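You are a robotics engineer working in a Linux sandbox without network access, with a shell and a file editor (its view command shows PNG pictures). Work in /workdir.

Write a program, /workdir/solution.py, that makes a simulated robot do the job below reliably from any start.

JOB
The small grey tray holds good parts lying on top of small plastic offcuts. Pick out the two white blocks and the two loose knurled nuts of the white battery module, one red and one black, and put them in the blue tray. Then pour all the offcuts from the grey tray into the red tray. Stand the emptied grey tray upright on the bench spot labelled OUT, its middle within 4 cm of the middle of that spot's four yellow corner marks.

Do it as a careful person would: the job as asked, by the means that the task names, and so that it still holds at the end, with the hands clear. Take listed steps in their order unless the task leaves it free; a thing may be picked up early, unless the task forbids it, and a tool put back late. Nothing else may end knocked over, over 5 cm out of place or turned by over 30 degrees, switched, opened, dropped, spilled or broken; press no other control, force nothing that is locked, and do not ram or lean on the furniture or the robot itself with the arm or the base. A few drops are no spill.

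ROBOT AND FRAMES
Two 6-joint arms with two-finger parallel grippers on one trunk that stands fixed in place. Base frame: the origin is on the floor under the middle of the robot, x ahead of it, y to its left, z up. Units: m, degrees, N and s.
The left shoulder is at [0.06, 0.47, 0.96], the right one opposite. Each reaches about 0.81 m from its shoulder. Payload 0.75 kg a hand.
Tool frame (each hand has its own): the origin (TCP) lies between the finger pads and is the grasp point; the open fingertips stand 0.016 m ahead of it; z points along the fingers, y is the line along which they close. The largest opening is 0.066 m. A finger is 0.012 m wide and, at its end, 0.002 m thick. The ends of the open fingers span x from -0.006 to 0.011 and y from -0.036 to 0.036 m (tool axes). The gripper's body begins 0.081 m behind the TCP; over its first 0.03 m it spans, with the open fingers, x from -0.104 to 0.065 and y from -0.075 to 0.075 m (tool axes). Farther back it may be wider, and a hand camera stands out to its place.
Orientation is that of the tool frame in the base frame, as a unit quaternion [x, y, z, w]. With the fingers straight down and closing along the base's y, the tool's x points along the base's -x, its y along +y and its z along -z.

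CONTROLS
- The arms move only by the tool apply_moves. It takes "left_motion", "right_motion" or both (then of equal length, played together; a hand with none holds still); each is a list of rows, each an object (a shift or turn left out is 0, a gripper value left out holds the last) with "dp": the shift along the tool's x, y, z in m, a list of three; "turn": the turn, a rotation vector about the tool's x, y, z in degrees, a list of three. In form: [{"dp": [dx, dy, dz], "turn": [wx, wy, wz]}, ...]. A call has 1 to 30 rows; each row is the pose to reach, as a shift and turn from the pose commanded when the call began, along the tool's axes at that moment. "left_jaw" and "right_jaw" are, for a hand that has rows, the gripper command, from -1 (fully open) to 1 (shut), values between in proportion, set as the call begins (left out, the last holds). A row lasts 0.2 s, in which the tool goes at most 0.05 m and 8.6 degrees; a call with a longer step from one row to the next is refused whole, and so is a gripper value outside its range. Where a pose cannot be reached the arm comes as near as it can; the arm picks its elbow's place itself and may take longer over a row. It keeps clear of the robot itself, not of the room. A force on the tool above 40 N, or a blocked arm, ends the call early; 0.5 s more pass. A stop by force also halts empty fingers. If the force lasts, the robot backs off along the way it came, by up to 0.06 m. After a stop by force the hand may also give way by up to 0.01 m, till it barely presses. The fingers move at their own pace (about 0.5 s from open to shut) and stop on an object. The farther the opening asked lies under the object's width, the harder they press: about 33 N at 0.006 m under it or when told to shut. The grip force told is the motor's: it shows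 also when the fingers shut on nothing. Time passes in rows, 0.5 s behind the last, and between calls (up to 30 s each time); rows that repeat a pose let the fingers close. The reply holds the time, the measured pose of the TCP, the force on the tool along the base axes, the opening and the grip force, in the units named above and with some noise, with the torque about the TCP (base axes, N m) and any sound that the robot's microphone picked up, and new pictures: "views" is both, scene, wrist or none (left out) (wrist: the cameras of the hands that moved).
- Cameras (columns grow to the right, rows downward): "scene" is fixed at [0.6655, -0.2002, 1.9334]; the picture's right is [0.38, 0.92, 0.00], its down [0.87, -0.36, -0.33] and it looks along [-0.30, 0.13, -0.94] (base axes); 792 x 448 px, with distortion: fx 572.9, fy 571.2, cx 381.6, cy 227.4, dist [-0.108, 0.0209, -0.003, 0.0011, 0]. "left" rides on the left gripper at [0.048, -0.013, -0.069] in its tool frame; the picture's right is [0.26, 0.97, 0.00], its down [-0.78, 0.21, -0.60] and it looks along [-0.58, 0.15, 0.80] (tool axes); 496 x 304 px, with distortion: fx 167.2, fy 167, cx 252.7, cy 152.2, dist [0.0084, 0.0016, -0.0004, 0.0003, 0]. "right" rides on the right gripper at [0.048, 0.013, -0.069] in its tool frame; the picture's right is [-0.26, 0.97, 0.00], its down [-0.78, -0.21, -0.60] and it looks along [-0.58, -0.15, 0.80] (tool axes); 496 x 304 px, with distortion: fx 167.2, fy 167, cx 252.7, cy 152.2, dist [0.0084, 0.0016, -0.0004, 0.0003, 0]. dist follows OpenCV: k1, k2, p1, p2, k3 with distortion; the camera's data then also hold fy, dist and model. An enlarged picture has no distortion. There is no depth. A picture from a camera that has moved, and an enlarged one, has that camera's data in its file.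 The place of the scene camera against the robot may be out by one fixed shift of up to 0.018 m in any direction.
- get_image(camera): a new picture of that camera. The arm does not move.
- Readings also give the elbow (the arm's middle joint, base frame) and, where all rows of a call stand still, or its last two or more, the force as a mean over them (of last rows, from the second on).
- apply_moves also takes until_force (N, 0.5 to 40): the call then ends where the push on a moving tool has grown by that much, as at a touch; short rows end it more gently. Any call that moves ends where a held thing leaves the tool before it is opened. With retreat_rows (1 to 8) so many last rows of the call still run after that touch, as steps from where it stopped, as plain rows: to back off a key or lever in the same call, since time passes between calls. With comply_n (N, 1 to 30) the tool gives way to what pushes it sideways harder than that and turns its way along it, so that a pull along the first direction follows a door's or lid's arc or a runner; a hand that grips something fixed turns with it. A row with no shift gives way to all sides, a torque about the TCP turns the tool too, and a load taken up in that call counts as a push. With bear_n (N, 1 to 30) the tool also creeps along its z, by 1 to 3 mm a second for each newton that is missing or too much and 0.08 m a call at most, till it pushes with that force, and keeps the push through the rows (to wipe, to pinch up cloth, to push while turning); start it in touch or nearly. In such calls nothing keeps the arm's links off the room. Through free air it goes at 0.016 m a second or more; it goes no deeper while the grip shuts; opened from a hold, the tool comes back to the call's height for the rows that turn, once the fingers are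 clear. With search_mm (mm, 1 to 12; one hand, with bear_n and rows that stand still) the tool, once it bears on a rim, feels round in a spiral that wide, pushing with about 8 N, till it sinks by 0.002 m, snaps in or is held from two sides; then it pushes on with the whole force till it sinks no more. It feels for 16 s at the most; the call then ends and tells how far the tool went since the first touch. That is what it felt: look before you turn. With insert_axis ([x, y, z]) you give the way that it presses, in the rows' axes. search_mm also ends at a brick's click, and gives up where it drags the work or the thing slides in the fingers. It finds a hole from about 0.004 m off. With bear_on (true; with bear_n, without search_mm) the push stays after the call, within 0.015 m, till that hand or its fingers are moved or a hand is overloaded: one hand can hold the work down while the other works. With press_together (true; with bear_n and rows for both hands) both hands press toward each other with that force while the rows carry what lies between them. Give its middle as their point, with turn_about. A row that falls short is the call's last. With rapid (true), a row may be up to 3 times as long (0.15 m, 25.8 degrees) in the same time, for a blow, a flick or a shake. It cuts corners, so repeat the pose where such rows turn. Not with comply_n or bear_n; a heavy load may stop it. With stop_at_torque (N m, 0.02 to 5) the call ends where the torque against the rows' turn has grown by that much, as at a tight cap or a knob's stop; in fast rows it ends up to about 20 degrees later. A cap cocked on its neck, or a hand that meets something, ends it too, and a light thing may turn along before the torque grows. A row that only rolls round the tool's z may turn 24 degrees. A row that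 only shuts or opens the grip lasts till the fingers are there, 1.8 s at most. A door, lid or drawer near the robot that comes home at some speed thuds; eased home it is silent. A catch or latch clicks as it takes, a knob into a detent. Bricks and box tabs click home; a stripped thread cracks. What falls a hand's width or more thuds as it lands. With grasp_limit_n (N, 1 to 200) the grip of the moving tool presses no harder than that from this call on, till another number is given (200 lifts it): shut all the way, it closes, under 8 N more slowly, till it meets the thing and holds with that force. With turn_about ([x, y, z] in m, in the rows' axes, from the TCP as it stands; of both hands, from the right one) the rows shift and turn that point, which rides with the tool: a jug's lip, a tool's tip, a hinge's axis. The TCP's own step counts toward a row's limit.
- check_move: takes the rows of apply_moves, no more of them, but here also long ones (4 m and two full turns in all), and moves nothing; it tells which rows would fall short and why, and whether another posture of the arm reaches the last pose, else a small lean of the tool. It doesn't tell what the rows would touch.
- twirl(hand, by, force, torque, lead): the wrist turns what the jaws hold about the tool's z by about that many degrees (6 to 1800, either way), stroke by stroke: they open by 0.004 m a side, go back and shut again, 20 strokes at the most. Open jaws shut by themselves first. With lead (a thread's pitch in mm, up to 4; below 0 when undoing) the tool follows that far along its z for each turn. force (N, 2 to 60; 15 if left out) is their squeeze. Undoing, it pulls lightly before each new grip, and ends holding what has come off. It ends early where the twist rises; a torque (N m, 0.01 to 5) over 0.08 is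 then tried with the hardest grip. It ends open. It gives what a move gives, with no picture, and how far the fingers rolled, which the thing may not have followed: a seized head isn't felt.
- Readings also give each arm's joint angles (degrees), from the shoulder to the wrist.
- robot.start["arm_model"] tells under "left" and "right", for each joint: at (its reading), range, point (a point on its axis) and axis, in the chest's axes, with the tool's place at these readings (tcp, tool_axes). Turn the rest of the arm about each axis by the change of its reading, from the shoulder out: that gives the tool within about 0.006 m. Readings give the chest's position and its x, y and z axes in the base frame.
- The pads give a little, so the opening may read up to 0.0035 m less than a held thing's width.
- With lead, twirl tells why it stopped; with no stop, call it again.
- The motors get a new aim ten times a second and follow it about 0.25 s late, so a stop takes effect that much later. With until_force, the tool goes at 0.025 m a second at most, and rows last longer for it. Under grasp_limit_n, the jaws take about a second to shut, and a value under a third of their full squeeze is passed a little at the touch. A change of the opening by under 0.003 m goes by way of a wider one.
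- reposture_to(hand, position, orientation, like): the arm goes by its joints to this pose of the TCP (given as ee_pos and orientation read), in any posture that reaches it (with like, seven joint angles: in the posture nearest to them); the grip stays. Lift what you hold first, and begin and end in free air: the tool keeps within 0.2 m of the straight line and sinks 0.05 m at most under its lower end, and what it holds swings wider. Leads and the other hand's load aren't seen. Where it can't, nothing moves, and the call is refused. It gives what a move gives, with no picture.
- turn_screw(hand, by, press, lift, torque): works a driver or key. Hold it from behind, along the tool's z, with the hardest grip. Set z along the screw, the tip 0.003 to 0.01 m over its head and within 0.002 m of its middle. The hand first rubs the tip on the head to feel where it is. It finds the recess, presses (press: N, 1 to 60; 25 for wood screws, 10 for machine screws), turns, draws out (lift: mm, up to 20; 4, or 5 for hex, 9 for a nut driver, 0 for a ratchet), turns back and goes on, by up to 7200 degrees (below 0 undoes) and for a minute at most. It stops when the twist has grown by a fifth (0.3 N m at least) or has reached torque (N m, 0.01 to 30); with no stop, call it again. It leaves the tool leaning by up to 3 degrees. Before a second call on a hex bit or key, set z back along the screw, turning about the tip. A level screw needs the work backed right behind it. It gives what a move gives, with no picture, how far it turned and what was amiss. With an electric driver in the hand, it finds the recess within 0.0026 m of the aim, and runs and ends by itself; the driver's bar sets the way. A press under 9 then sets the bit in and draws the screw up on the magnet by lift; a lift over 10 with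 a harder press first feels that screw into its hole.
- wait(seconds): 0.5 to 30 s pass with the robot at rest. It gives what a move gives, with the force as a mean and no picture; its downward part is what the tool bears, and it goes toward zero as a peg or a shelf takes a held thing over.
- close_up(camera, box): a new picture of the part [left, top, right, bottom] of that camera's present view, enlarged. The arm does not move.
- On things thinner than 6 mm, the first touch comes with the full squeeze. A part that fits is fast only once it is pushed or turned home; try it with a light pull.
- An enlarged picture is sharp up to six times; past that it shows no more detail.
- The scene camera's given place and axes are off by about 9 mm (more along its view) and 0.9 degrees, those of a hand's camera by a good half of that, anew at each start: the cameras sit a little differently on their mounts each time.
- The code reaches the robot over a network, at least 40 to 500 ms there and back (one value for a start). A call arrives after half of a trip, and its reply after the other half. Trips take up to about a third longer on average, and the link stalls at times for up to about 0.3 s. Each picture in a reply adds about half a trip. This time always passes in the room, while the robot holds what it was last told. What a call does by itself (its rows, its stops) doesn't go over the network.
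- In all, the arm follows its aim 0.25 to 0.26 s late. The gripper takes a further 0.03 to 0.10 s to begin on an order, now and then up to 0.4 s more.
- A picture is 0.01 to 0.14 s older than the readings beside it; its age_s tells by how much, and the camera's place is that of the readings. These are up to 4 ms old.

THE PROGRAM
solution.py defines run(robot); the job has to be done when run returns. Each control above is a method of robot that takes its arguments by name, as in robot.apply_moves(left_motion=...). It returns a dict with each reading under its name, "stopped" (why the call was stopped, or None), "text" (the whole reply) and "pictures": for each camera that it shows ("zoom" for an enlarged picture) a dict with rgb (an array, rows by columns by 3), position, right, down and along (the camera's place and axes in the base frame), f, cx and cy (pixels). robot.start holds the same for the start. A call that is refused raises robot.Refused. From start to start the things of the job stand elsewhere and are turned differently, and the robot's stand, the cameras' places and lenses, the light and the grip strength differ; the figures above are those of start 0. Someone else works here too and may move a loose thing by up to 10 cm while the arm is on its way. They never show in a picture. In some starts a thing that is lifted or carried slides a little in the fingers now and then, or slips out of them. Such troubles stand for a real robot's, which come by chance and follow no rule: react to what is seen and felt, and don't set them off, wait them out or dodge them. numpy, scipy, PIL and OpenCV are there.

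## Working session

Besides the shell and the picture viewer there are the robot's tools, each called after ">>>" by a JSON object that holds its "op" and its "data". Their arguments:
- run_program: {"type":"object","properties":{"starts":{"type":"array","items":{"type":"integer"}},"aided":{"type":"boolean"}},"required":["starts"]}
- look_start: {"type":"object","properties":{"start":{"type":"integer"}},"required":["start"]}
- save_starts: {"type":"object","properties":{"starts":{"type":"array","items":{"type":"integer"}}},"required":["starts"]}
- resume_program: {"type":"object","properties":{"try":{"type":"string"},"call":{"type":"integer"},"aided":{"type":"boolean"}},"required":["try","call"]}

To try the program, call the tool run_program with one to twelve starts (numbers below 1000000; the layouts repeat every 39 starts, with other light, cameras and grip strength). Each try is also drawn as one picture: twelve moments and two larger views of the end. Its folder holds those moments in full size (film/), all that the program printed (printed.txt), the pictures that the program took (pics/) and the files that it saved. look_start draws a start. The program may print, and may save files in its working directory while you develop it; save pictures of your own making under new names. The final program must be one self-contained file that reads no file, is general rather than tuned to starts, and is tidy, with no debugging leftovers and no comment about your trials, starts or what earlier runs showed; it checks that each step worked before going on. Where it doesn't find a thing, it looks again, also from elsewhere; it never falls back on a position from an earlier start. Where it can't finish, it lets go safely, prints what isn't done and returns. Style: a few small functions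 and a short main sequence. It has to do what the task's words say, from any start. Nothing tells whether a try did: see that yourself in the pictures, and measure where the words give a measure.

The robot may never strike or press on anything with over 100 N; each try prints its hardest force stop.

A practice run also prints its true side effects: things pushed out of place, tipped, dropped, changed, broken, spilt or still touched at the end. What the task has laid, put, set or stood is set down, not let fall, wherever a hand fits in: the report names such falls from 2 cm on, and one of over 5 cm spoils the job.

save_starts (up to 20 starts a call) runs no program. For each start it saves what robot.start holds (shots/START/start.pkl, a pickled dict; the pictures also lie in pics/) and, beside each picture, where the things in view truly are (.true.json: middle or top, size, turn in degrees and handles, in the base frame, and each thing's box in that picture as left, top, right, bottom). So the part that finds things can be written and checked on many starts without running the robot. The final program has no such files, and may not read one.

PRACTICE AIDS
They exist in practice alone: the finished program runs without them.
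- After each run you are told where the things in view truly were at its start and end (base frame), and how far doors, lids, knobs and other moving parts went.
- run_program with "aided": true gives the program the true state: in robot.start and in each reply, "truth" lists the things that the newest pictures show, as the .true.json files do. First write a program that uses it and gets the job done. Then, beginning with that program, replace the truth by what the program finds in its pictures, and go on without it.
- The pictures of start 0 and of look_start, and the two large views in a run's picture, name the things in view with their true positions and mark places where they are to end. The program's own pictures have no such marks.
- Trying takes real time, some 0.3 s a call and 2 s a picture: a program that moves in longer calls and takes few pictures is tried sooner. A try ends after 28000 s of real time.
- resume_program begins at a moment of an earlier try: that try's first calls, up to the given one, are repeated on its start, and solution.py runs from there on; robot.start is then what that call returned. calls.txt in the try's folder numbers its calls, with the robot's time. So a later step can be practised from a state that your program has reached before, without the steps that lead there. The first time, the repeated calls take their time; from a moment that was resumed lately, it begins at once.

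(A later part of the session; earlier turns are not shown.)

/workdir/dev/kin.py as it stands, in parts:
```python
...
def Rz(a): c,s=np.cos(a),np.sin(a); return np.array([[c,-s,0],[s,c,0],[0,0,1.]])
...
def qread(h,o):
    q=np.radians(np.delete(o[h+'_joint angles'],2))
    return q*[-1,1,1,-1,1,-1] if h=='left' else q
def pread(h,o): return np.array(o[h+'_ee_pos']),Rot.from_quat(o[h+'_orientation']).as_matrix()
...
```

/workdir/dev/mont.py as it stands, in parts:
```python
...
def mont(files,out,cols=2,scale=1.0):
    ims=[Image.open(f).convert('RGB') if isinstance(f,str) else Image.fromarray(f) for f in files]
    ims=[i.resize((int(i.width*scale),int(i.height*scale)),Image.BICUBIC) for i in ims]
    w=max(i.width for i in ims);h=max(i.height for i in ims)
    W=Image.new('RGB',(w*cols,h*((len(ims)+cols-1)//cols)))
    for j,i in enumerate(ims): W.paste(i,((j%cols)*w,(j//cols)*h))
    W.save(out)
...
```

>>> {"op": "run_program", "data": {"starts": [1,3,15,18], "aided": true}}

```text
start 1: the program ran to its end; ended at 34 s after 21 calls; force stops 0; side effects: none; picture: runs/005_start1/film.png
truly, at the start (base frame, m): spacer block middle [0.42, 0.066, 0.9], turned 90.0 degrees; busbar tray top [0.439, -0.156, 0.884], turned 168.0 degrees; spacer block middle [0.42, 0.135, 0.898], turned 89.0 degrees; knurled terminal nut middle [0.436, 0.098, 0.894], turned 89.0 degrees; knurled terminal nut middle [0.404, 0.099, 0.894], turned 92.0 degrees; scrap tray middle [0.42, 0.1, 0.9], turned 90.0 degrees; reject tray middle [0.423, 0.409, 0.9], turned 91.0 degrees; plastic offcut middle [0.435, 0.075, 0.887], turned 90.0 degrees; plastic offcut middle [0.435, 0.12, 0.887], turned 110.0 degrees; plastic offcut middle [0.405, 0.075, 0.887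], turned 130.0 degrees; plastic offcut middle [0.405, 0.12, 0.887], turned 150.0 degrees; outfeed spot top [0.64, 0.13, 0.88], turned 90.0 degrees; sponge middle [0.6, -0.375, 0.896]; knurled terminal nut middle [0.604, 0.4, 0.946], turned -87.0 degrees; busbar tray middle [0.439, -0.156, 0.89], turned 168.0 degrees
truly, at the end (base frame, m): spacer block middle [0.42, 0.065, 0.9], turned 90.0 degrees; busbar tray top [0.439, -0.156, 0.884], turned 168.0 degrees; spacer block middle [0.42, 0.135, 0.898], turned 90.0 degrees; knurled terminal nut middle [0.436, 0.098, 0.894], turned 90.0 degrees; knurled terminal nut middle [0.405, 0.098, 0.894], turned 92.0 degrees; scrap tray middle [0.42, 0.1, 0.9], turned 90.0 degrees; reject tray middle [0.423, 0.409, 0.9], turned 91.0 degrees; plastic offcut middle [0.435, 0.075, 0.887], turned 90.0 degrees; plastic offcut middle [0.435, 0.12, 0.887], turned 110.0 degrees; plastic offcut middle [0.405, 0.075, 0.887], turned 130.0 degrees; plastic offcut middle [0.405, 0.119, 0.887], turned 150.0 degrees; outfeed spot top [0.64, 0.13, 0.88], turned 90.0 degrees; busbar tray middle [0.439, -0.156, 0.89], turned 168.0 degrees; battery module middle [0.658, -0.126, 0.913], turned 83.0 degrees; knurled terminal nut middle [0.604, 0.4, 0.946], turned -87.0 degrees; sponge middle [0.6, -0.375, 0.896]
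truly, parts that move: test button slides from 0 (shut) to 3 (open) mm: -0 at the start, -0 to -0 on the way, -0 at the end; probe switch turns from 0 (shut) to 90 (open) degrees: 0 at the start, 0 to 0 on the way, 0 at the end

start 3: the program ran to its end; ended at 31 s after 21 calls; force stops 0; side effects: none; picture: runs/005_start3/film.png
truly, at the start (base frame, m): spacer block middle [0.42, -0.134, 0.9], turned 90.0 degrees; busbar tray top [0.413, -0.44, 0.884], turned 91.0 degrees; spacer block middle [0.42, -0.065, 0.898], turned 89.0 degrees; knurled terminal nut middle [0.436, -0.102, 0.894], turned 89.0 degrees; knurled terminal nut middle [0.404, -0.101, 0.894], turned 92.0 degrees; scrap tray middle [0.42, -0.1, 0.9], turned 90.0 degrees; reject tray middle [0.421, 0.259, 0.9], turned -88.0 degrees; plastic offcut middle [0.435, -0.125, 0.887], turned 90.0 degrees; plastic offcut middle [0.435, -0.08, 0.887], turned 110.0 degrees; plastic offcut middle [0.405, -0.125, 0.887], turned 130.0 degrees; plastic offcut middle [0.405, -0.08, 0.887], turned 150.0 degrees; outfeed spot top [0.64, -0.07, 0.88], turned 90.0 degrees; busbar tray middle [0.413, -0.44, 0.89], turned 91.0 degrees; knurled terminal nut middle [0.596, 0.34, 0.946], turned -87.0 degrees; battery module middle [0.6, 0.27, 0.913], turned -87.0 degrees
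truly, at the end (base frame, m): spacer block middle [0.42, -0.134, 0.9], turned 90.0 degrees; busbar tray top [0.413, -0.44, 0.884], turned 91.0 degrees; spacer block middle [0.42, -0.065, 0.898], turned 89.0 degrees; knurled terminal nut middle [0.436, -0.102, 0.894], turned 89.0 degrees; knurled terminal nut middle [0.404, -0.101, 0.894], turned 92.0 degrees; scrap tray middle [0.42, -0.1, 0.9], turned 90.0 degrees; reject tray middle [0.421, 0.259, 0.9], turned -88.0 degrees; plastic offcut middle [0.435, -0.125, 0.887], turned 90.0 degrees; plastic offcut middle [0.435, -0.08, 0.887], turned 110.0 degrees; plastic offcut middle [0.405, -0.125, 0.887], turned 130.0 degrees; plastic offcut middle [0.405, -0.08, 0.887], turned 150.0 degrees; outfeed spot top [0.64, -0.07, 0.88], turned 90.0 degrees; battery module middle [0.657, -0.275, 0.913], turned 130.0 degrees; knurled terminal nut middle [0.604, 0.2, 0.946], turned -87.0 degrees; busbar tray middle [0.413, -0.44, 0.89], turned 91.0 degrees; knurled terminal nut middle [0.596, 0.34, 0.946], turned -87.0 degrees
truly, parts that move: test button slides from 0 (shut) to 3 (open) mm: -0 at the start, -0 to -0 on the way, -0 at the end; probe switch turns from 0 (shut) to 90 (open) degrees: 0 at the start, 0 to 0 on the way, 0 at the end

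start 15: the program ran to its end; ended at 39 s after 21 calls; force stops 0; side effects: none; picture: runs/005_start15/film.png
truly, at the start (base frame, m): spacer block middle [0.47, 0.116, 0.9], turned 90.0 degrees; busbar tray top [0.45, -0.133, 0.884], turned 96.0 degrees; spacer block middle [0.47, 0.185, 0.898], turned 89.0 degrees; knurled terminal nut middle [0.486, 0.148, 0.894], turned 89.0 degrees; knurled terminal nut middle [0.454, 0.149, 0.894], turned 92.0 degrees; scrap tray middle [0.47, 0.15, 0.9], turned 90.0 degrees; reject tray middle [0.433, 0.423, 0.9], turned -63.0 degrees; plastic offcut middle [0.485, 0.125, 0.887], turned 90.0 degrees; plastic offcut middle [0.485, 0.17, 0.887], turned 110.0 degrees; plastic offcut middle [0.455, 0.125, 0.887], turned 130.0 degrees; plastic offcut middle [0.455, 0.17, 0.887], turned 150.0 degrees; outfeed spot top [0.69, 0.18, 0.88], turned 90.0 degrees; knurled terminal nut middle [0.654, 0.45, 0.946], turned -87.0 degrees
truly, at the end (base frame, m): spacer block middle [0.47, 0.116, 0.9], turned 90.0 degrees; busbar tray top [0.45, -0.133, 0.884], turned 96.0 degrees; spacer block middle [0.47, 0.185, 0.898], turned 89.0 degrees; knurled terminal nut middle [0.485, 0.148, 0.894], turned 89.0 degrees; knurled terminal nut middle [0.454, 0.149, 0.894], turned 92.0 degrees; scrap tray middle [0.47, 0.15, 0.9], turned 90.0 degrees; reject tray middle [0.433, 0.423, 0.9], turned -63.0 degrees; plastic offcut middle [0.485, 0.125, 0.887], turned 90.0 degrees; plastic offcut middle [0.485, 0.17, 0.887], turned 110.0 degrees; plastic offcut middle [0.455, 0.125, 0.887], turned 130.0 degrees; plastic offcut middle [0.455, 0.17, 0.887], turned 150.0 degrees; outfeed spot top [0.69, 0.18, 0.88],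 turned 90.0 degrees; busbar tray middle [0.45, -0.133, 0.89], turned 96.0 degrees; battery module middle [0.703, -0.084, 0.913], turned 39.0 degrees; knurled terminal nut middle [0.654, 0.45, 0.946], turned -87.0 degrees; test button middle [0.826, 0.357, 0.93], slid to -0.0 (shut 0.0, open 0.003)
truly, parts that move: test button slides from 0 (shut) to 3 (open) mm: -0 at the start, -0 to -0 on the way, -0 at the end; probe switch turns from 0 (shut) to 90 (open) degrees: 0 at the start, 0 to 0 on the way, 0 at the end

start 18: the program ran to its end; ended at 35 s after 21 calls; force stops 0; side effects: none; picture: runs/005_start18/film.png
truly, at the start (base frame, m): spacer block middle [0.37, 0.066, 0.9], turned 90.0 degrees; busbar tray top [0.353, -0.094, 0.884], turned -82.0 degrees; spacer block middle [0.37, 0.135, 0.898], turned 89.0 degrees; knurled terminal nut middle [0.386, 0.098, 0.894], turned 89.0 degrees; knurled terminal nut middle [0.354, 0.099, 0.894], turned 92.0 degrees; scrap tray middle [0.37, 0.1, 0.9], turned 90.0 degrees; reject tray middle [0.339, 0.453, 0.9], turned -121.0 degrees; plastic offcut middle [0.385, 0.075, 0.887], turned 90.0 degrees; plastic offcut middle [0.385, 0.12, 0.887], turned 110.0 degrees; plastic offcut middle [0.355, 0.075, 0.887], turned 130.0 degrees; plastic offcut middle [0.355, 0.12, 0.887], turned 150.0 degrees; outfeed spot top [0.59, 0.13, 0.88], turned 90.0 degrees; sponge middle [0.55, -0.375, 0.896]; knurled terminal nut middle [0.554, 0.4, 0.946], turned -87.0 degrees; busbar tray middle [0.353, -0.094, 0.89], turned -82.0 degrees
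truly, at the end (base frame, m): spacer block middle [0.37, 0.066, 0.9], turned 90.0 degrees; busbar tray top [0.353, -0.094, 0.884], turned -82.0 degrees; spacer block middle [0.37, 0.135, 0.898], turned 89.0 degrees; knurled terminal nut middle [0.386, 0.098, 0.894], turned 89.0 degrees; knurled terminal nut middle [0.354, 0.099, 0.894], turned 92.0 degrees; scrap tray middle [0.37, 0.1, 0.9], turned 90.0 degrees; reject tray middle [0.339, 0.453, 0.9], turned -121.0 degrees; plastic offcut middle [0.385, 0.075, 0.887], turned 90.0 degrees; plastic offcut middle [0.385, 0.12, 0.887], turned 110.0 degrees; plastic offcut middle [0.355, 0.075, 0.887], turned 130.0 degrees; plastic offcut middle [0.355, 0.12, 0.887], turned 150.0 degrees; outfeed spot top [0.59, 0.13, 0.88], turned 90.0 degrees; busbar tray middle [0.353, -0.094, 0.89], turned -82.0 degrees; knurled terminal nut middle [0.554, 0.4, 0.946], turned -87.0 degrees; battery module middle [0.628, -0.146, 0.913], turned -81.0 degrees; sponge middle [0.55, -0.375, 0.896]
truly, parts that move: test button slides from 0 (shut) to 3 (open) mm: -0 at the start, -0 to -0 on the way, -0 at the end
```

```bash
cd /workdir; cat > dev/data.py <<'EOF'
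import pickle,glob,numpy as np
def load(run):
    h,L=pickle.load(open(f'/workdir/runs/{run}/log.pkl','rb')); return h,L
RUNS=sorted(r.split('/')[-1] for r in glob.glob('/workdir/runs/005_*'))
EOF
python3 - <<'EOF'
import sys; sys.path.insert(0,'/workdir/dev')
from data import *; from mont import mont
ims=[]
for run,tags in (('005_start15',['b','ez','hz']),('005_start3',['b','cz','j']),('005_start18',['bz','g','k']),('005_start1',['d','l','m'])):
    h,L=load(run)
    for tag,c,o in L:
        if tag in tags: ims.append(o['pictures'].get(h,o['pictures'].get('zoom'))['rgb'])
mont(ims,'dev/a.png',3,1)
EOF
```

```text
(no output)
```

View /workdir/dev/a.png

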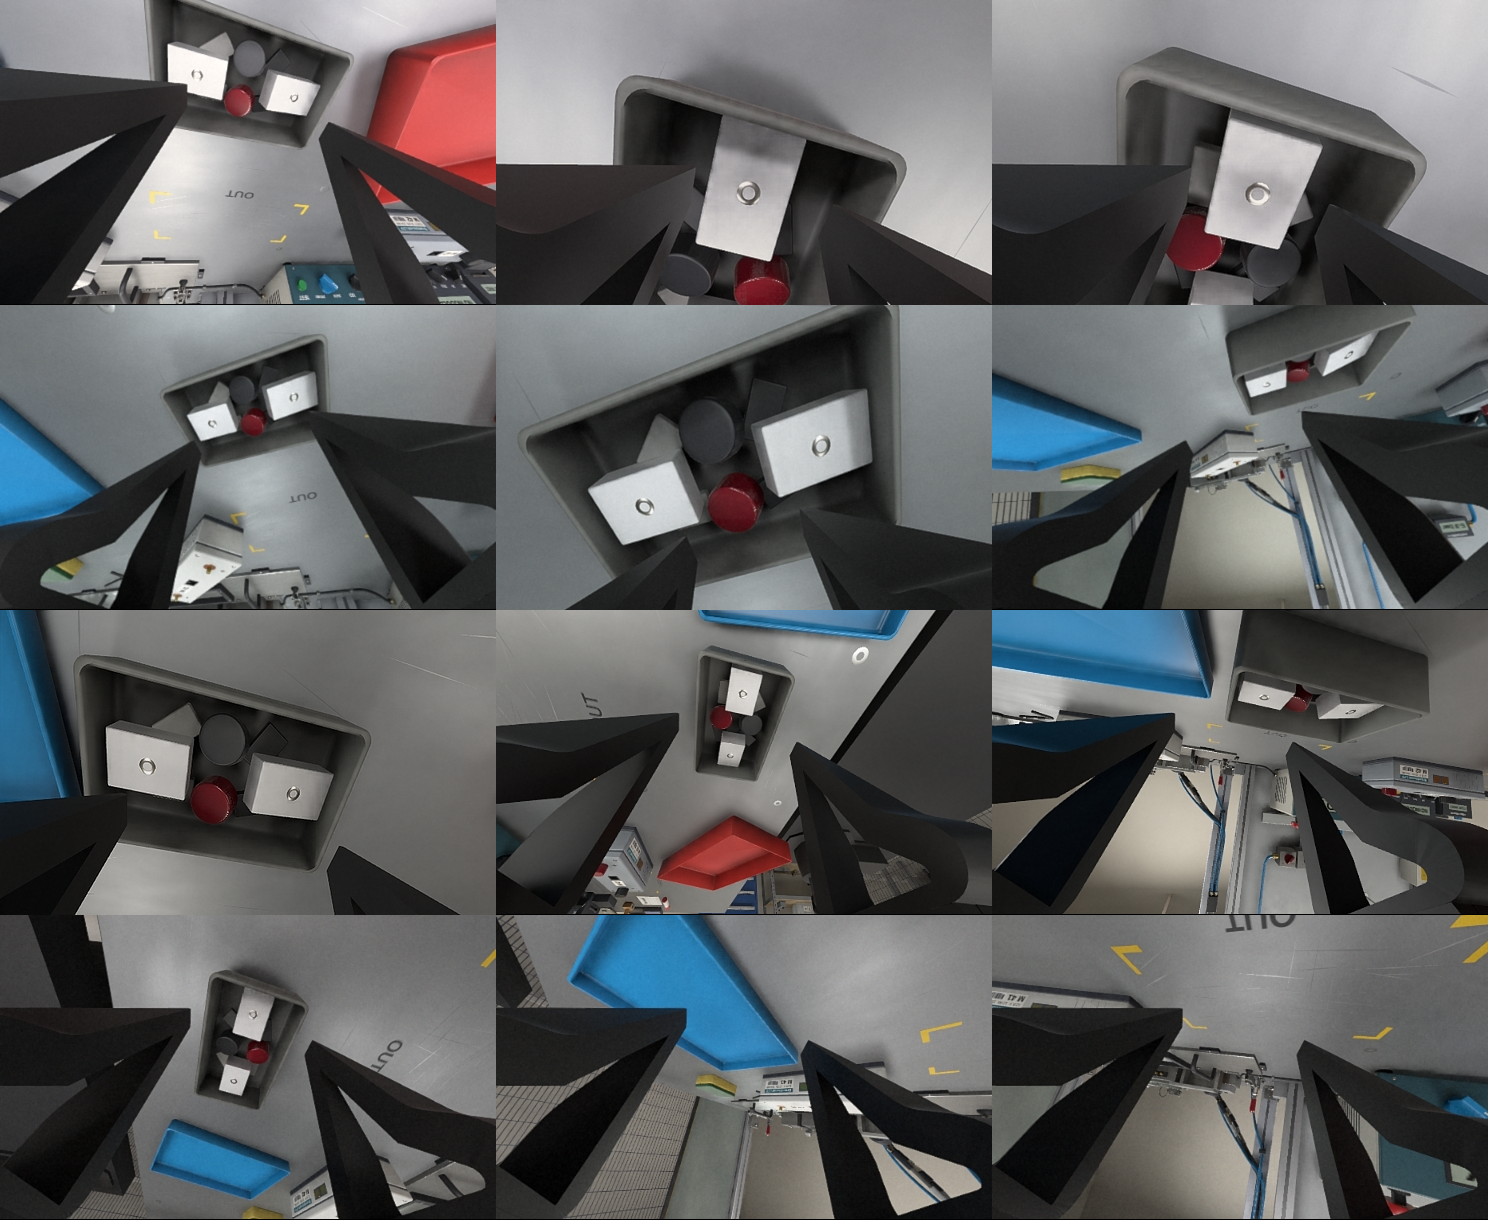

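```bash
cd /workdir; python3 - <<'EOF'
import sys; sys.path.insert(0,'/workdir/dev')
from kin import *; from data import *; from mont import mont
import cv2
for i in (0,1,3,15,18,22):
    s=pickle.load(open(f'shots/{i}/start.pkl','rb'))
    for h in('left','right'):
        p,R=pread(h,s); c=s['pictures'][h]
        print(i,h,np.round(R.T@(c['position']-p),4),np.round(R.T@c['along'],3),c['f'],c['fy'],c['cx'],c['cy'],c['dist'])
    c=s['pictures']['scene']; print('   ',c['f'],c['fy'],c['cx'],c['cy'],c['dist'],c['model'])
ims=[]
for run in RUNS:
    h,L=load(run)
    print(run,[ (t,o[h+'_width']) for t,c,o in L if t in('a','c','e')])
    m=np.max([o['pictures'][h]['rgb'] for t,c,o in L if t in('a','start')],0)
    ims.append((255*(m[40:240,120:380]/255)**0.6).astype('u1'))
mont(ims,'dev/a.png',2,2.5)
EOF
```

```text
0 left [ 0.0473 -0.0122 -0.0703] [-0.577  0.153  0.803] 167.2 167.0 252.7 152.2 [ 0.0084  0.0016 -0.0004  0.0003  0.    ]
0 right [ 0.0471  0.0132 -0.0689] [-0.578 -0.153  0.802] 167.2 167.0 252.7 152.2 [ 0.0084  0.0016 -0.0004  0.0003  0.    ]
    572.9 571.2 381.6 227.4 [-0.108   0.0209 -0.003   0.0011  0.    ] radial
1 left [ 0.0486 -0.0132 -0.0702] [-0.577  0.154  0.802] 167.2 167.0 252.7 152.2 [ 0.0084  0.0016 -0.0004  0.0003  0.    ]
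1 right [ 0.0489  0.0122 -0.0684] [-0.577 -0.151  0.802] 167.2 167.0 252.7 152.2 [ 0.0084  0.0016 -0.0004  0.0003  0.    ]
    568.6 567.0 381.6 227.4 [-0.108   0.0209 -0.003   0.0011  0.    ] radial
3 left [ 0.0477 -0.0117 -0.0701] [-0.579  0.15   0.801] 167.2 167.0 252.7 152.2 [ 0.0084  0.0016 -0.0004  0.0003  0.    ]
3 right [ 0.0472  0.0133 -0.0687] [-0.577 -0.156  0.801] 167.2 167.0 252.7 152.2 [ 0.0084  0.0016 -0.0004  0.0003  0.    ]
    489.0 487.6 381.6 227.4 [-0.108   0.0209 -0.003   0.0011  0.    ] radial
15 left [ 0.0473 -0.0131 -0.07  ] [-0.576  0.153  0.803] 167.2 167.0 252.7 152.2 [ 0.0084  0.0016 -0.0004  0.0003  0.    ]
15 right [ 0.0473  0.0119 -0.0689] [-0.576 -0.152  0.804] 167.2 167.0 252.7 152.2 [ 0.0084  0.0016 -0.0004  0.0003  0.    ]
    556.4 554.8 381.6 227.4 [-0.108   0.0209 -0.003   0.0011  0.    ] radial
18 left [ 0.0476 -0.0116 -0.0701] [-0.577  0.153  0.802] 167.2 167.0 252.7 152.2 [ 0.0084  0.0016 -0.0004  0.0003  0.    ]
18 right [ 0.0475  0.0133 -0.069 ] [-0.578 -0.154  0.802] 167.2 167.0 252.7 152.2 [ 0.0084  0.0016 -0.0004  0.0003  0.    ]
    558.5 556.9 381.6 227.4 [-0.108   0.0209 -0.003   0.0011  0.    ] radial
22 left [ 0.0479 -0.0136 -0.0703] [-0.577  0.15   0.803] 167.2 167.0 252.7 152.2 [ 0.0084  0.0016 -0.0004  0.0003  0.    ]
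22 right [ 0.0481  0.0116 -0.0689] [-0.576 -0.153  0.803] 167.2 167.0 252.7 152.2 [ 0.0084  0.0016 -0.0004  0.0003  0.    ]
    543.0 541.4 381.6 227.4 [-0.108   0.0209 -0.003   0.0011  0.    ] radial
005_start1 [('a', 0.0661), ('c', 0.0361), ('e', 0.0361)]
005_start15 [('a', 0.0661), ('c', 0.0361), ('e', 0.0361)]
005_start18 [('a', 0.0659), ('c', 0.0359), ('e', 0.0359)]
005_start3 [('a', 0.066), ('c', 0.0359), ('e', 0.0359)]
```

View /workdir/dev/a.png

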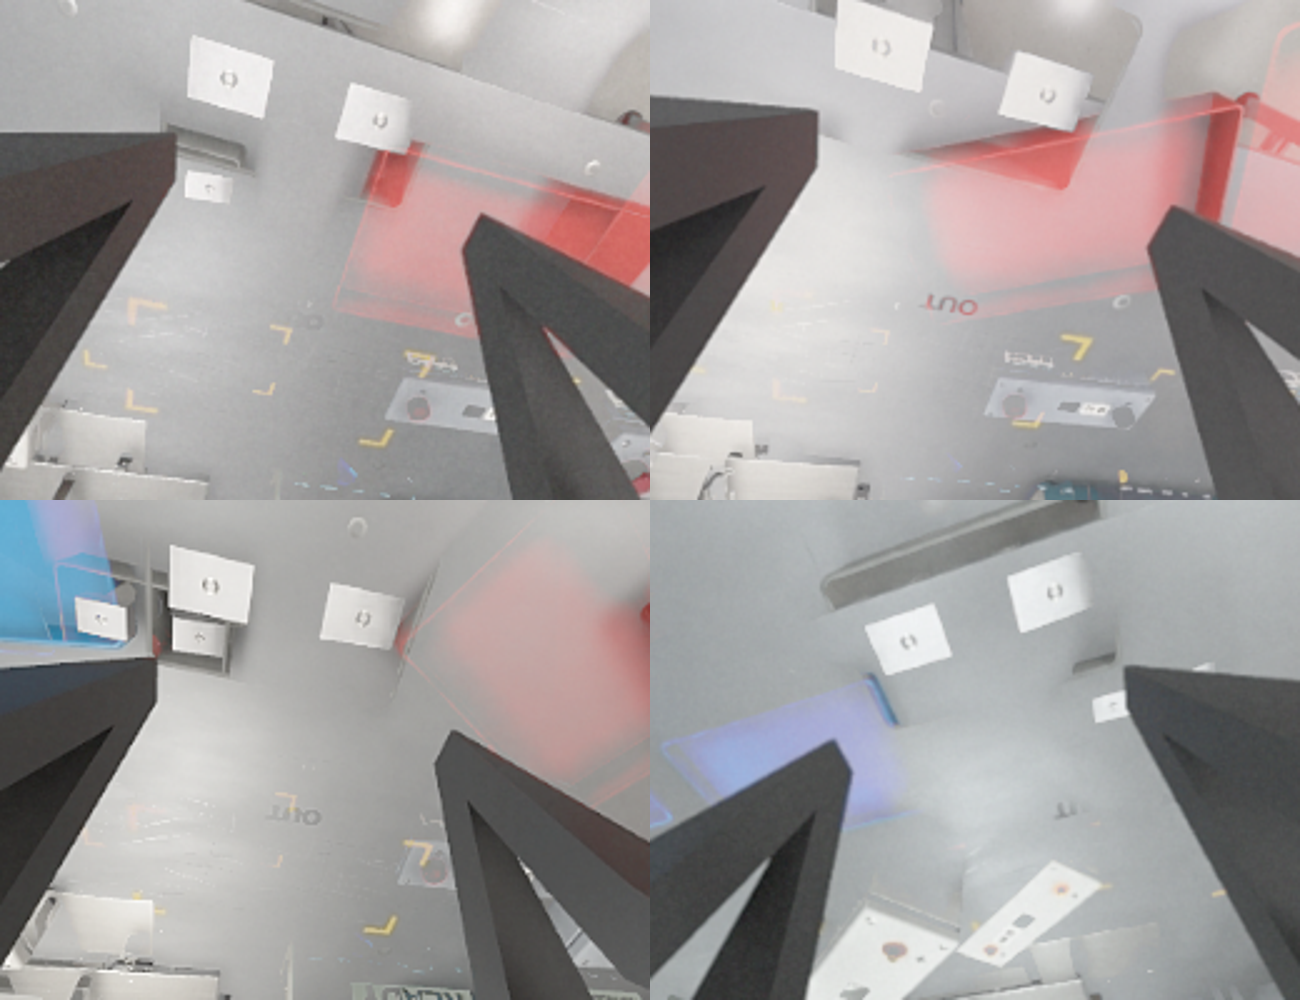

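```bash
cd /workdir; cat > dev/vis.py <<'EOF'
import numpy as np, cv2
from scipy.spatial.transform import Rotation as Rot
def rot(v): return cv2.Rodrigues(np.asarray(v,float))[0]
def project(pic,pos,axes,X):
    d=(np.asarray(X)-pos)@axes
    z=np.maximum(d[...,2],1e-3); x,y=d[...,0]/z,d[...,1]/z
    k1,k2,p1,p2,k3=pic.get('dist',np.zeros(5))
    r=np.minimum(x*x+y*y,4.0); g=1+r*(k1+r*(k2+r*k3))
    u=x*g+2*p1*x*y+p2*(r+2*x*x); v=y*g+p1*(r+2*y*y)+2*p2*x*y
    return np.stack([pic['cx']+pic['f']*u,pic['cy']+pic.get('fy',pic['f'])*v],-1)
def axes_of(pic): return np.array([pic['right'],pic['down'],pic['along']]).T
def sample(img,uv):
    m=uv.reshape(uv.shape[0],-1,2).astype(np.float32)
    return cv2.remap(img,m[...,0],m[...,1],cv2.INTER_LINEAR,borderMode=cv2.BORDER_REPLICATE).reshape(uv.shape[:-1]+img.shape[2:])
def edge_points(img,seg,reach):
    """seg (n,2,2); bright side is to the left of a->b when y is down."""
    t=seg[:,1]-seg[:,0]; n=np.c_[t[:,1],-t[:,0]]/(np.linalg.norm(t,axis=1)[:,None]+1e-9)
    off=np.arange(-np.ceil(reach)-1,np.ceil(reach)+1.1,0.5)
    pts=seg[:,0,None,None]+np.linspace(.1,.9,5)[:,None,None]*t[:,None,None]+off[:,None]*n[:,None,None]
    prof=sample(img,pts).mean(1)
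    g=prof[:,2:]-prof[:,:-2]; off=off[1:-1]
    k=np.argmax((g*np.exp(-.5*(off/reach)**2))[:,1:-1],1)+1; i=np.arange(len(k))
    a,b,c=g[i,k-1],g[i,k],g[i,k+1]
    sub=np.clip(.5*(a-c)/np.minimum(a-2*b+c,-1e-6),-1,1)*.5
    return seg.mean(1)+(off[k]+sub)[:,None]*n,n,b/(prof[i,k+1]+10)
def split(a,b,n):
    p=np.linspace(a,b,n+1); return np.stack([p[:-1],p[1:]],1)
EOF
cat > dev/t2.py <<'EOF'
import sys; sys.path.insert(0,'/workdir/dev')
from kin import *; from data import *; from vis import *; from mont import mont
from scipy.optimize import least_squares
def fingers(m,w):
    x0,x1,t0,k0,k1,so,si,g=m; out=[]
    for s in(1,-1):
        A=np.array([x1,s*(w/2+g+t0),.016]);B=np.array([x1,s*(w/2+g),.016]);C=np.array([x0,s*(w/2+g),.016])
        e=np.r_[split(A+.035*np.array([k1,s*so,-1]),A+.002*np.array([k1,s*so,-1]),6),split(B+(C-B)*.2,B+(C-B)*.85,2),split(C+.002*np.array([-k0,s*si,-1]),C+.035*np.array([-k0,s*si,-1]),6)]
        out.append(e if s<0 else e[:,::-1])
    return np.concatenate(out)
m0=np.array([-.006,.006,.002,.3,.3,.42,.1,0])
items=[]
for i in range(39):
    s=pickle.load(open(f'shots/{i}/start.pkl','rb'))
    for h in('left','right'):
        p,R=pread(h,s); c=s['pictures'][h]
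        items.append(dict(pic=c,pos=R.T@(c['position']-p),ax=R.T@axes_of(c),ims=[(c['rgb'],.066)],h=h))
for run in RUNS:
    h,L=load(run); s=L[0][2]; p,R=pread(h,s); c=s['pictures'][h]
    mx=lambda T:np.max([o['pictures'][h]['rgb'] for t,_,o in L if t in T],0)
    items.append(dict(pic=c,pos=R.T@(c['position']-p),ax=R.T@axes_of(c),ims=[(mx('a b d g m start'.split()),.066),(mx('ceh'),.036)],h=h))
def segs(it,m,x,w): return project(it['pic'],it['pos']+x[:3],rot(x[3:])@it['ax'],fingers(m,w))
SIG=np.array([.004]*3+[.007]*3)
for it in items:
    it['g']=[(cv2.GaussianBlur(im.max(2).astype('f4'),(0,0),.8),w) for im,w in it['ims']]
    G=np.stack(np.meshgrid(*[np.arange(-.012,.0121,.0015)]*3),-1).reshape(-1,3)
    S=project(it['pic'],it['pos']+G[:,None,None],it['ax'],fingers(m0,.066))
    t=S[:,:,1]-S[:,:,0]; n=np.stack([t[...,1],-t[...,0]],-1); n/=np.linalg.norm(n,axis=-1)[...,None]
    lg=np.log(it['g'][0][0]+10); mid=S.mean(2)
    sc=np.clip(sample(lg,mid+3*n)-sample(lg,mid-3*n),-.5,.7).mean(1)
    it['x']=np.r_[G[np.argmax(sc)],0,0,0]; it['sc']=sc.max()
m=m0.copy()
def obs(it,reach):
    it['o']=[edge_points(g,segs(it,m,it['x'],w),reach) for g,w in it['g']]
def res(it,m,x):
    return np.concatenate([((segs(it,m,x,w).mean(1)-q)*n).sum(1)*(s>.06) for (g,w),(q,n,s) in zip(it['g'],it['o'])])
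from scipy.sparse import lil_matrix
for reach in (5,3,2,1.5,1.5):
    for it in items: obs(it,reach)
    def f(v):
        r=[np.r_[res(it,v[:8],v[8+6*i:14+6*i])/.3,v[8+6*i:14+6*i]/SIG*.5] for i,it in enumerate(items)]
        return np.concatenate(r+[(v[:8]-m0)/[.003,.003,.001,.1,.1,.05,.05,.002]])
    v=np.r_[m,np.concatenate([it['x'] for it in items])]
    sp=lil_matrix((len(f(v)),len(v))); sp[:,:8]=1; k=0
    for i,it in enumerate(items):
        n=28*len(it['g'])+6; sp[k:k+n,8+6*i:14+6*i]=1; k+=n
    v=least_squares(f,v,jac_sparsity=sp,loss='soft_l1',x_scale='jac',max_nfev=30).x
    m=v[:8]
    for i,it in enumerate(items): it['x']=v[8+6*i:14+6*i]
    r=[res(it,m,it['x']) for it in items]
    print(reach,np.round(m,4),'med res',np.median(np.abs(np.concatenate(r))))
X=np.array([it['x'] for it in items])
for h in('left','right'):
    k=[it['h']==h for it in items]; print(h,'mean',np.round(X[k].mean(0)*1000,1),'sd',np.round(X[k].std(0)*1000,1),'max',np.round(abs(X[k]).max(0)*1000,1))
print(np.round(np.median([x[:28] for x in r],0),2)); print(np.round(np.median([x[28:] for x in r[-4:]],0),2))
print(np.sort(np.round([np.mean(abs(x)<.7) for x in r],2))[:10], np.round(X[-4:]*1000,1))
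EOF
time python3 dev/t2.py
```

```text
5 [-0.0022  0.0078  0.003   0.364   0.1943  0.4336  0.1006 -0.    ] med res 0.06981815729026493
3 [-1.600e-03  7.900e-03  2.600e-03  3.623e-01  2.081e-01  4.140e-01
  1.005e-01 -1.000e-04] med res 0.051811965001977725
2 [-1.500e-03  8.100e-03  2.700e-03  3.635e-01  2.093e-01  4.102e-01
  1.010e-01 -1.000e-04] med res 0.0484430900770349
1.5 [-1.400e-03  8.100e-03  2.700e-03  3.638e-01  2.087e-01  4.119e-01
  1.012e-01 -1.000e-04] med res 0.048199783995432274
1.5 [-1.500e-03  8.100e-03  2.700e-03  3.626e-01  2.090e-01  4.107e-01
  1.006e-01 -1.000e-04] med res 0.04826628668153973
left mean [-0.8  1.1  0.8 -2.4 -0.7 -1.5] sd [5.5 3.1 5.2 6.4 5.1 5.4] max [13.8  7.6 12.6 13.8 14.1 16.2]
right mean [-0.4  0.3 -0.2  1.2  0.3  0.7] sd [3.9 3.5 5.3 4.7 4.6 5. ] max [ 9.1  7.7 12.8  9.5  9.6 12.3]
[-0.03 -0.01 -0.   -0.    0.01  0.05  0.03  0.    0.02  0.01 -0.01 -0.01
 -0.01 -0.    0.01  0.02  0.01 -0.01  0.    0.01 -0.   -0.02  0.01  0.01
  0.   -0.01 -0.01 -0.  ]
[-0.03  0.03  0.04  0.01 -0.07  0.   -1.    0.   -0.14 -0.08 -0.01  0.1
  0.07  0.12  0.01 -0.07  0.08  0.01 -0.14  0.    0.    0.   -0.01 -0.08
  0.01  0.06  0.05  0.03]
[0.93 0.93 0.93 0.96 0.96 0.96 0.96 0.96 0.96 0.96] [[ -6.5   4.    2.4   9.3  -4.4  -2.1]
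 [-13.8   1.1  12.6  -7.4   2.3  -4.1]
 [  0.6   4.4   1.4 -13.5  -4.2  -3.5]
 [ -0.   -0.2   0.6  -5.9   7.    3.2]]
real	0m29.897s
user	0m29.831s
sys	0m0.264s
```

```bash
cd /workdir; cat >> dev/vis.py <<'EOF'
from scipy.optimize import least_squares
def finger_corner(side,w,h,near,outer):
    return np.array([.0081+.209*h if near else -.0015-.363*h, side*(w/2+(.0027+.411*h if outer else .1*h)), .016-h])
def finger_edges(w):
    out=[]
    for s in(1,-1):
        c=lambda *a:finger_corner(s,w,*a)
        e=np.r_[split(c(.035,1,1),c(.002,1,1),6),split(c(0,1,0),c(0,0,0),4)[1:3],split(c(.002,0,0),c(.035,0,0),6)]
        out.append(e if s<0 else e[:,::-1])
    return np.concatenate(out)
def finger_mask(pic,pos,ax,w):
    m=np.zeros(pic['rgb'].shape[:2],np.uint8)
    for s in(1,-1):
        P=[finger_corner(s,w,h,a,b) for h in(0,.02,.04,.06) for a in(0,1) for b in(0,1)]
        cv2.fillConvexPoly(m,cv2.convexHull(np.clip(project(pic,pos,ax,P),-9e3,9e3).astype(np.int32)),1)
    return cv2.dilate(m,np.ones((7,7),np.uint8))
def fit_edges(img,model,x0,sigma,reaches,mask=None,least=.05,prior=None):
    x=np.array(x0,float); prior=x.copy() if prior is None else prior; H,W=img.shape
    for reach in reaches:
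        seg,use=model(x)
        use=use&((seg>2)&(seg<[W-3,H-3])).all((1,2))
        if mask is not None: use&=~sample(mask,seg).any(1)
        q,n,s=edge_points(img,seg,reach); ok=use&(s>least); wt=np.minimum(s/(3*least),1)*ok
        def res(v): return wt*((model(prior+v*sigma)[0].mean(1)-q)*n).sum(1)
        c=max(.4,reach/5)
        v=least_squares(lambda v:np.r_[c*np.sign(r:=res(v))*np.sqrt(np.log1p((r/c)**2))/.5,v],(x-prior)/sigma,method='lm',diff_step=None,max_nfev=100).x
        x=prior+v*sigma
    d=((model(x)[0].mean(1)-q)*n).sum(1)
    return x,dict(d=d,ok=ok,use=use,s=s,q=q,seg=seg)
def grey(rgb,s=.8): return cv2.GaussianBlur(rgb.astype('f4').mean(2),(0,0),s)
def calibrate(pic,pos,ax,rgb,w):
    g=cv2.GaussianBlur(rgb.max(2).astype('f4'),(0,0),.8); E=finger_edges(w)
    G=np.stack(np.meshgrid(*[np.arange(-.018,.0181,.0015)]*3),-1).reshape(-1,3)
    S=project(pic,pos+G[:,None,None],ax,E)
    t=S[:,:,1]-S[:,:,0]; n=np.stack([t[...,1],-t[...,0]],-1); n/=np.linalg.norm(n,axis=-1)[...,None]
    lg=np.log(g+10); mid=S.mean(2)
    sc=np.clip(sample(lg,mid+3*n)-sample(lg,mid-3*n),-.5,.7).mean(1)
    x,i=fit_edges(g,lambda x:(project(pic,pos+x[:3],rot(x[3:])@ax,E),np.ones(len(E),bool)),np.r_[G[np.argmax(sc)],0,0,0],np.array([.02]*3+[.012]*3),(5,3,2,1.5))
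    return pos+x[:3],rot(x[3:])@ax,np.mean(i['ok']&(abs(i['d'])<.7))
def tray_edges(L,W,H,rim=.003,inset=(0,0,0)):
    E=[];N=[];K=[]
    for k,(a,b,n) in enumerate(((L,W,6),(W,L,4),(L,W,6),(W,L,4))):
        R=rot([0,0,k*np.pi/2])
        for kind,(o,z) in enumerate(((inset[0],H),(rim+inset[1],H),(inset[2],0))):
            E.append(split(np.array([a/2-.008,b/2-o,z]),np.array([-a/2+.008,b/2-o,z]),n)@R.T); N+=[R[:,1]]*n; K+=[kind]*n
    return np.concatenate(E)[:,::-1],np.array(N),np.array(K)
EOF
cat > dev/t3.py <<'EOF'
import sys; sys.path.insert(0,'/workdir/dev')
from kin import *; from data import *; from vis import *; from mont import mont
E,N,K=tray_edges(.12,.075,.04)
ims=[]; stats=[]; OUT=[]
for run in RUNS:
    h,L=load(run); s=L[0][2]; p,R=pread(h,s); c=s['pictures'][h]
    T=s['truth']; S=np.array([t for t in T if t['name']=='scrap tray'][0]['centre']); S[2]=.88
    mx=np.max([o['pictures'][h]['rgb'] for t,_,o in L if t in('a','start')],0)
    mp,ma,qual=calibrate(c,R.T@(c['position']-p),R.T@axes_of(c),mx,s[h+'_width'])
    print(run,h,np.round(mp,4),qual)
    Rt=Rz(np.pi/2); EW=E@Rt.T+S; NW=N@Rt.T
    x=np.zeros(6)
    for tag,cmd,o in L:
        if h+'_ee_pos' in o: last=o
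        if tag in('start','scene','repo','l','m'): continue
        pic=o['pictures'].get(h,o['pictures'].get('zoom')); p,R=pread(h,last); w=last[h+'_width']
        def model(x):
            Rr=rot(x[3:])@R; pos=p+x[:3]+Rr@mp
            side=((pos-EW[:,0])*NW).sum(1)
            return project(pic,pos,Rr@ma,EW),np.where(K==0,side<0,np.where(K==1,True,side>.015))
        g=grey(pic['rgb']); mask=finger_mask(pic,mp,ma,w); lg=np.log(g+10); z=pic['f']/167
        best=None
        rng=np.random.default_rng(0)
        cands=[x]+list(x*0.5+rng.normal(size=(3000,6))*[.007,.007,.007,.04,.04,.04])
        def score(x):
            S_,u=model(x); u=u&(K!=1); t=S_[:,1]-S_[:,0]; n=np.c_[t[:,1],-t[:,0]]; n/=np.linalg.norm(n,axis=1)[:,None]; m=S_.mean(1)[:,None]; n=n[:,None]
            return (np.clip(sample(lg,m+4*z*n)-sample(lg,m-4*z*n),-.4,.4)[:,0]*u*(1-sample(mask,m)[:,0])).sum()
        top=sorted(cands,key=score)[-4:] if not tag.endswith('z') else []
        for x0 in top+[x]:
            xx,i=fit_edges(g,model,x0,np.array([.01]*3+[.06]*3),np.array([8,5,3,2,1.5])*z,mask,least=.03,prior=np.zeros(6))
            sc=(i['ok']*(abs(i['d'])<.7*z)*np.minimum(i['s'],.3)).sum()
            if best is None or sc>best[0]: best=(sc,xx,i)
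        sc,x,i=best
        print(' %-3s'%tag,'dp',np.round(x[:3]*1000,1),'dr',np.round(np.degrees(x[3:]),1),'in %d/%d'%((i['ok']&(abs(i['d'])<.7*z)).sum(),i['use'].sum()),'res',[round(float(np.median(i['d'][i['ok']&(K==k)])),2) if (i['ok']&(K==k)).any() else None for k in range(3)],np.round(np.degrees(qread(h,last))))
        OUT.append((run,h,tag,x,last,mp,ma))
        if run in RUNS[:2] and tag in('b','cz','ez','g','j','k'):
            im=cv2.resize(pic['rgb'],None,fx=1,fy=1).copy(); im=(255*(im/255)**.7).astype('u1')
            sg,u=model(x)
            for a,uu,ok,d in zip(sg,i['use'],i['ok'],i['d']):
                if uu: cv2.line(im,tuple((a[0]*16).astype(int)),tuple((a[1]*16).astype(int)),(0,255,0) if ok and abs(d)<.7*z else (255,0,255),1,cv2.LINE_AA,4)
            ims.append(im)
mont(ims,'dev/a.png',3,1)
pickle.dump(OUT,open('dev/t3.pkl','wb'))
EOF
time python3 dev/t3.py
```

```text
005_start1 left [ 0.0422 -0.0095 -0.0682] 1.0
 a   dp [-0.5  3.7  1.3] dr [1.9 1.5 1.2] in 23/30 res [0.99, -0.09, None] [-46.  37.  37.  -0. 107. -46.]
 b   dp [0.9 6.2 1.4] dr [0.2 2.  1.3] in 27/30 res [0.13, -0.1, None] [-46.  37.  52.  -0.  95. -46.]
 bz  dp [0.4 6.2 1.3] dr [-0.   1.7  1.3] in 28/32 res [0.19, -0.09, None] [-46.  37.  52.  -0.  95. -46.]
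 c   dp [-0.4  3.1  6. ] dr [1.6 3.3 1.2] in 15/19 res [0.01, -0.14, None] [-45.  37.  54.  -0.  89. -45.]
 cz  dp [ 1.4 -4.8  1.9] dr [7.1 2.3 1.3] in 13/21 res [0.31, -0.53, None] [-45.  37.  54.  -0.  89. -45.]
 d   dp [ 1.1  4.8 -0.5] dr [-0.9  2.3  1.4] in 25/40 res [0.16, -0.12, -0.81] [-43.  30.  62.   0.  90.  47.]
 e   dp [ 0.4  3.  -2.5] dr [-1.2  0.7  1. ] in 12/20 res [1.26, -0.09, 0.04] [-43.  30.  70.   0.  83.  47.]
 ez  dp [ 0.   3.4 -3.4] dr [-1.7  0.5  1.9] in 3/8 res [None, -1.15, -0.07] [-43.  30.  70.   0.  83.  47.]
 f   dp [ 1.1 -4.2  4. ] dr [5.2 2.2 1.4] in 26/34 res [-0.06, 0.05, None] [-46.  34.  52.  -0.  95. -45.]
 g   dp [2.  8.8 7.4] dr [-1.4  1.5  1.1] in 24/36 res [0.12, -0.14, None] [ -48.   43.   36.   -0.  101. -138.]
 h   dp [2.1 5.3 4.6] dr [0.2 0.9 1. ] in 12/19 res [0.16, -0.27, None] [ -48.   44.   47.   -0.   92. -138.]
 hz  dp [1.7 5.  4.6] dr [0.  0.6 1.1] in 6/8 res [0.07, -0.04, None] [ -48.   44.   47.   -0.   92. -138.]
 i   dp [3.9 3.9 3.4] dr [0.3 5.  1.1] in 24/30 res [0.01, 0.01, None] [-46.  37.  51.  -0.  95. -46.]
 j   dp [3.  9.2 5.3] dr [-0.6  2.3  2.2] in 24/32 res [0.79, -0.19, 0.06] [-69.  24.  83.  46.  65. -86.]
 k   dp [ 3.5 10.   5.1] dr [-1.4  2.4  1.6] in 22/32 res [0.57, -0.07, 0.05] [-66.  26.  83.  48.  60. -87.]
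 n   dp [ 0.7 -2.9  4.2] dr [4.8 1.8 1.1] in 27/34 res [-0.0, 0.06, None] [-46.  34.  52.   0.  95. -46.]
005_start15 left [ 0.0336 -0.0119 -0.0577] 1.0
 a   dp [ 4.7 -3.7  5.9] dr [4.3 0.  1.1] in 26/38 res [0.04, -1.48, None] [-38.  39.  34.  -0. 108. -38.]
 b   dp [ 4.6 -1.1  0.8] dr [2.6 1.2 0.4] in 19/28 res [0.03, 0.0, None] [-38.  38.  50.  -0.  96. -38.]
 bz  dp [ 0.2  1.8 -0.8] dr [ 1.6 -2.5 -0.2] in 18/31 res [0.41, -0.11, None] [-38.  38.  50.  -0.  96. -38.]
 c   dp [-0.3  2.7  3.5] dr [ 0.3 -1.1 -0.3] in 9/14 res [0.05, -0.49, None] [-37.  39.  51.  -0.  91. -37.]
 cz  dp [-9.7  2.1  1.9] dr [  2.1 -10.9  -0.2] in 11/14 res [0.23, -0.27, None] [-37.  39.  51.  -0.  91. -37.]
 d   dp [ 2.7 -0.2 -1.9] dr [ 3.5 -1.1  0.1] in 27/36 res [0.8, -0.14, None] [-35.  32.  58.   0.  92.  55.]
 e   dp [ 4.4 -0.  -3.1] dr [ 2.7 -1.7 -0.4] in 9/18 res [1.59, -0.14, None] [-35.  32.  66.  -0.  85.  55.]
 ez  dp [ 0.   1.3 -0.2] dr [ 0.  -0.1 -0.5] in 3/4 res [None, 0.02, None] [-35.  32.  66.  -0.  85.  55.]
 f   dp [ 1.1  1.8 -1.2] dr [ 2.3 -2.   0.5] in 22/29 res [0.26, -0.08, None] [-38.  36.  50.  -0.  96. -38.]
 g   dp [ 4.3 -0.2  2.8] dr [ 2.6 -1.1  0.7] in 24/36 res [0.14, -0.19, None] [ -41.   43.   36.   -0.  102. -131.]
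 h   dp [ 4.4 -0.7  1.7] dr [2.3 0.3 0.6] in 9/16 res [0.59, -0.36, None] [ -41.   44.   45.   -0.   94. -131.]
 hz  dp [-0.   0.1  0. ] dr [ 0.  -0.1  0.7] in 4/4 res [None, -0.04, None] [ -41.   44.   45.   -0.   94. -131.]
 i   dp [ 5.3 -0.5  0.8] dr [2.2 1.8 0.2] in 20/26 res [0.13, -0.13, None] [-38.  38.  50.  -0.  96. -38.]
 j   dp [ 0.5 -7.2 10.7] dr [ 1.  -1.6 -0.9] in 26/36 res [0.74, -0.29, 0.1] [-61.  19.  90.  46.  58. -81.]
 k   dp [ 0.6 -8.3  8.8] dr [ 1.3 -1.4 -1.1] in 25/32 res [0.5, -0.29, 0.18] [-58.  22.  90.  48.  53. -82.]
 n   dp [ 1.6  1.1 -1.2] dr [ 2.6 -1.8  0.5] in 20/28 res [0.37, -0.07, None] [-38.  36.  49.   0.  96. -38.]
005_start18 left [ 0.0481 -0.0068 -0.0688] 1.0
 a   dp [ 1.4 -0.9  6. ] dr [ 3.1  0.6 -1.4] in 23/34 res [0.07, -0.52, None] [-50.  26.  55.  -0. 100. -50.]
 b   dp [ 2.6 -1.2  3.6] dr [ 4.   1.4 -1.5] in 20/27 res [-0.03, -0.05, None] [-50.  27.  66.  -0.  89. -50.]
 bz  dp [ 3.1 -5.5  2.5] dr [ 6.5  1.8 -1.3] in 21/28 res [0.1, -0.06, None] [-50.  27.  66.  -0.  89. -50.]
 c   dp [2.5 5.1 2.8] dr [-0.5  2.  -1.6] in 22/23 res [0.01, 0.02, None] [-49.  29.  68.   0.  84. -49.]
 cz  dp [ 1.4  0.6 -0.4] dr [ 4.5  1.1 -1.8] in 21/24 res [-0.23, 0.15, None] [-49.  29.  68.   0.  84. -49.]
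 d   dp [ 1.7  3.  -0.8] dr [ 0.2  0.7 -1.5] in 26/40 res [0.32, -0.11, -0.02] [-47.  22.  75.  -0.  86.  43.]
 e   dp [ 0.4  4.  -4.2] dr [-1.8  0.4 -1.3] in 13/19 res [0.12, -0.08, -0.23] [-47.  22.  80.  -0.  79.  43.]
 ez  dp [-0.   4.3 -2.5] dr [-0.8 -0.2 -1.4] in 5/8 res [None, 0.02, 0.01] [-47.  22.  80.  -0.  79.  43.]
 f   dp [ 2.6 -1.   4.1] dr [ 3.8  1.4 -1.5] in 24/30 res [-0.05, -0.04, None] [-50.  26.  67.  -0.  89. -50.]
 g   dp [4.8 5.2 5.4] dr [ 0.5  1.6 -1.4] in 31/40 res [0.17, -0.0, -0.21] [ -53.   33.   55.   -0.   93. -142.]
 h   dp [2.7 4.7 4.3] dr [ 0.6 -0.1 -1.8] in 17/22 res [0.18, -0.14, -0.05] [ -53.   33.   62.    0.   86. -142.]
 hz  dp [4.2 4.2 4. ] dr [ 1.   1.5 -1.6] in 11/12 res [0.21, -0.05, -0.01] [ -53.   33.   62.    0.   86. -142.]
 i   dp [2.8 0.1 3.2] dr [ 3.3  1.7 -1.5] in 18/24 res [-0.02, -0.06, None] [-50.  28.  66.  -0.  89. -50.]
 j   dp [3.8 4.7 7. ] dr [ 2.3  1.1 -0.1] in 24/35 res [0.97, -0.17, 0.07] [-76.  20.  87.  47.  69. -91.]
 k   dp [2.5 5.3 6.2] dr [ 1.6  0.6 -0.7] in 25/38 res [0.18, -0.17, 0.07] [-72.  23.  89.  49.  63. -93.]
 n   dp [ 2.6 -1.1  4.2] dr [ 3.9  1.4 -1.5] in 23/30 res [-0.03, -0.05, None] [-50.  26.  66.   0.  89. -50.]
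005_start3 right [ 0.0473  0.0132 -0.0683] 1.0
 a   dp [-2.2 -1.2  5.5] dr [ 2.3 -0.7 -1.8] in 21/34 res [0.31, -0.36, None] [ 46.  38.  37.   0. 107.  46.]
 b   dp [-1.9  3.3 -0.1] dr [ 0.3 -1.3 -2. ] in 17/24 res [0.49, -0.11, None] [46. 37. 51.  0. 95. 46.]
 bz  dp [-1.6  1.9 -0.2] dr [ 1.2 -0.8 -1.9] in 20/24 res [0.73, -0.12, None] [46. 37. 51.  0. 95. 46.]
 c   dp [-1.3  0.6  0.6] dr [ 2.3 -0.9 -2. ] in 22/27 res [0.15, -0.09, None] [45. 38. 54.  0. 90. 45.]
 cz  dp [-1.2 -1.9  0.7] dr [ 4.5 -0.3 -1.9] in 23/29 res [0.94, -0.1, None] [45. 38. 54.  0. 90. 45.]
 d   dp [1.8 1.  5.9] dr [ 2.4  0.3 -1.7] in 25/40 res [0.17, -0.92, -0.1] [ 48.  44.  36.   0. 102. 138.]
 e   dp [1.7 2.3 3.5] dr [ 1.9  0.6 -2.2] in 12/19 res [0.21, -0.57, 0.03] [ 48.  43.  47.   0.  92. 138.]
 ez  dp [1.  2.1 2.2] dr [ 2.  -0.1 -1.9] in 7/9 res [0.0, -1.27, 0.01] [ 48.  43.  47.   0.  92. 138.]
 f   dp [0.6 5.6 2.4] dr [-0.1  1.4 -2.1] in 16/24 res [0.18, -0.03, None] [46. 36. 52.  0. 94. 46.]
 g   dp [-1.4  2.2  4.3] dr [ 0.7 -1.4 -2.1] in 29/40 res [0.37, -0.58, -0.13] [ 43.  30.  62.  -0.  90. -47.]
 h   dp [0.1 1.4 3.9] dr [ 0.7 -0.4 -2.2] in 14/20 res [0.12, -0.81, -0.03] [ 43.  30.  69.  -0.  83. -47.]
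 hz  dp [0.7 0.5 5.8] dr [ 1.1  0.6 -2.1] in 9/10 res [0.21, -0.11, 0.01] [ 43.  30.  69.  -0.  83. -47.]
 i   dp [1.1 4.6 3.6] dr [ 0.9  1.7 -2.1] in 21/28 res [0.12, -0.04, None] [46. 34. 52.  0. 94. 46.]
 j   dp [-6.6  2.2  1.8] dr [ 2.   1.4 -1.6] in 25/36 res [0.52, -0.17, 0.62] [ 63.   5. 110. -49.  56.  88.]
 k   dp [-6.3  1.6  0.6] dr [ 2.   1.  -1.6] in 23/31 res [0.27, -0.23, 0.53] [ 59.   8. 110. -53.  49.  91.]
 n   dp [-1.7  3.4  0.1] dr [ 0.2 -1.2 -2.1] in 18/24 res [0.58, -0.11, None] [46. 35. 53. -0. 94. 46.]
real	0m29.821s
user	0m29.689s
sys	0m0.282s
```

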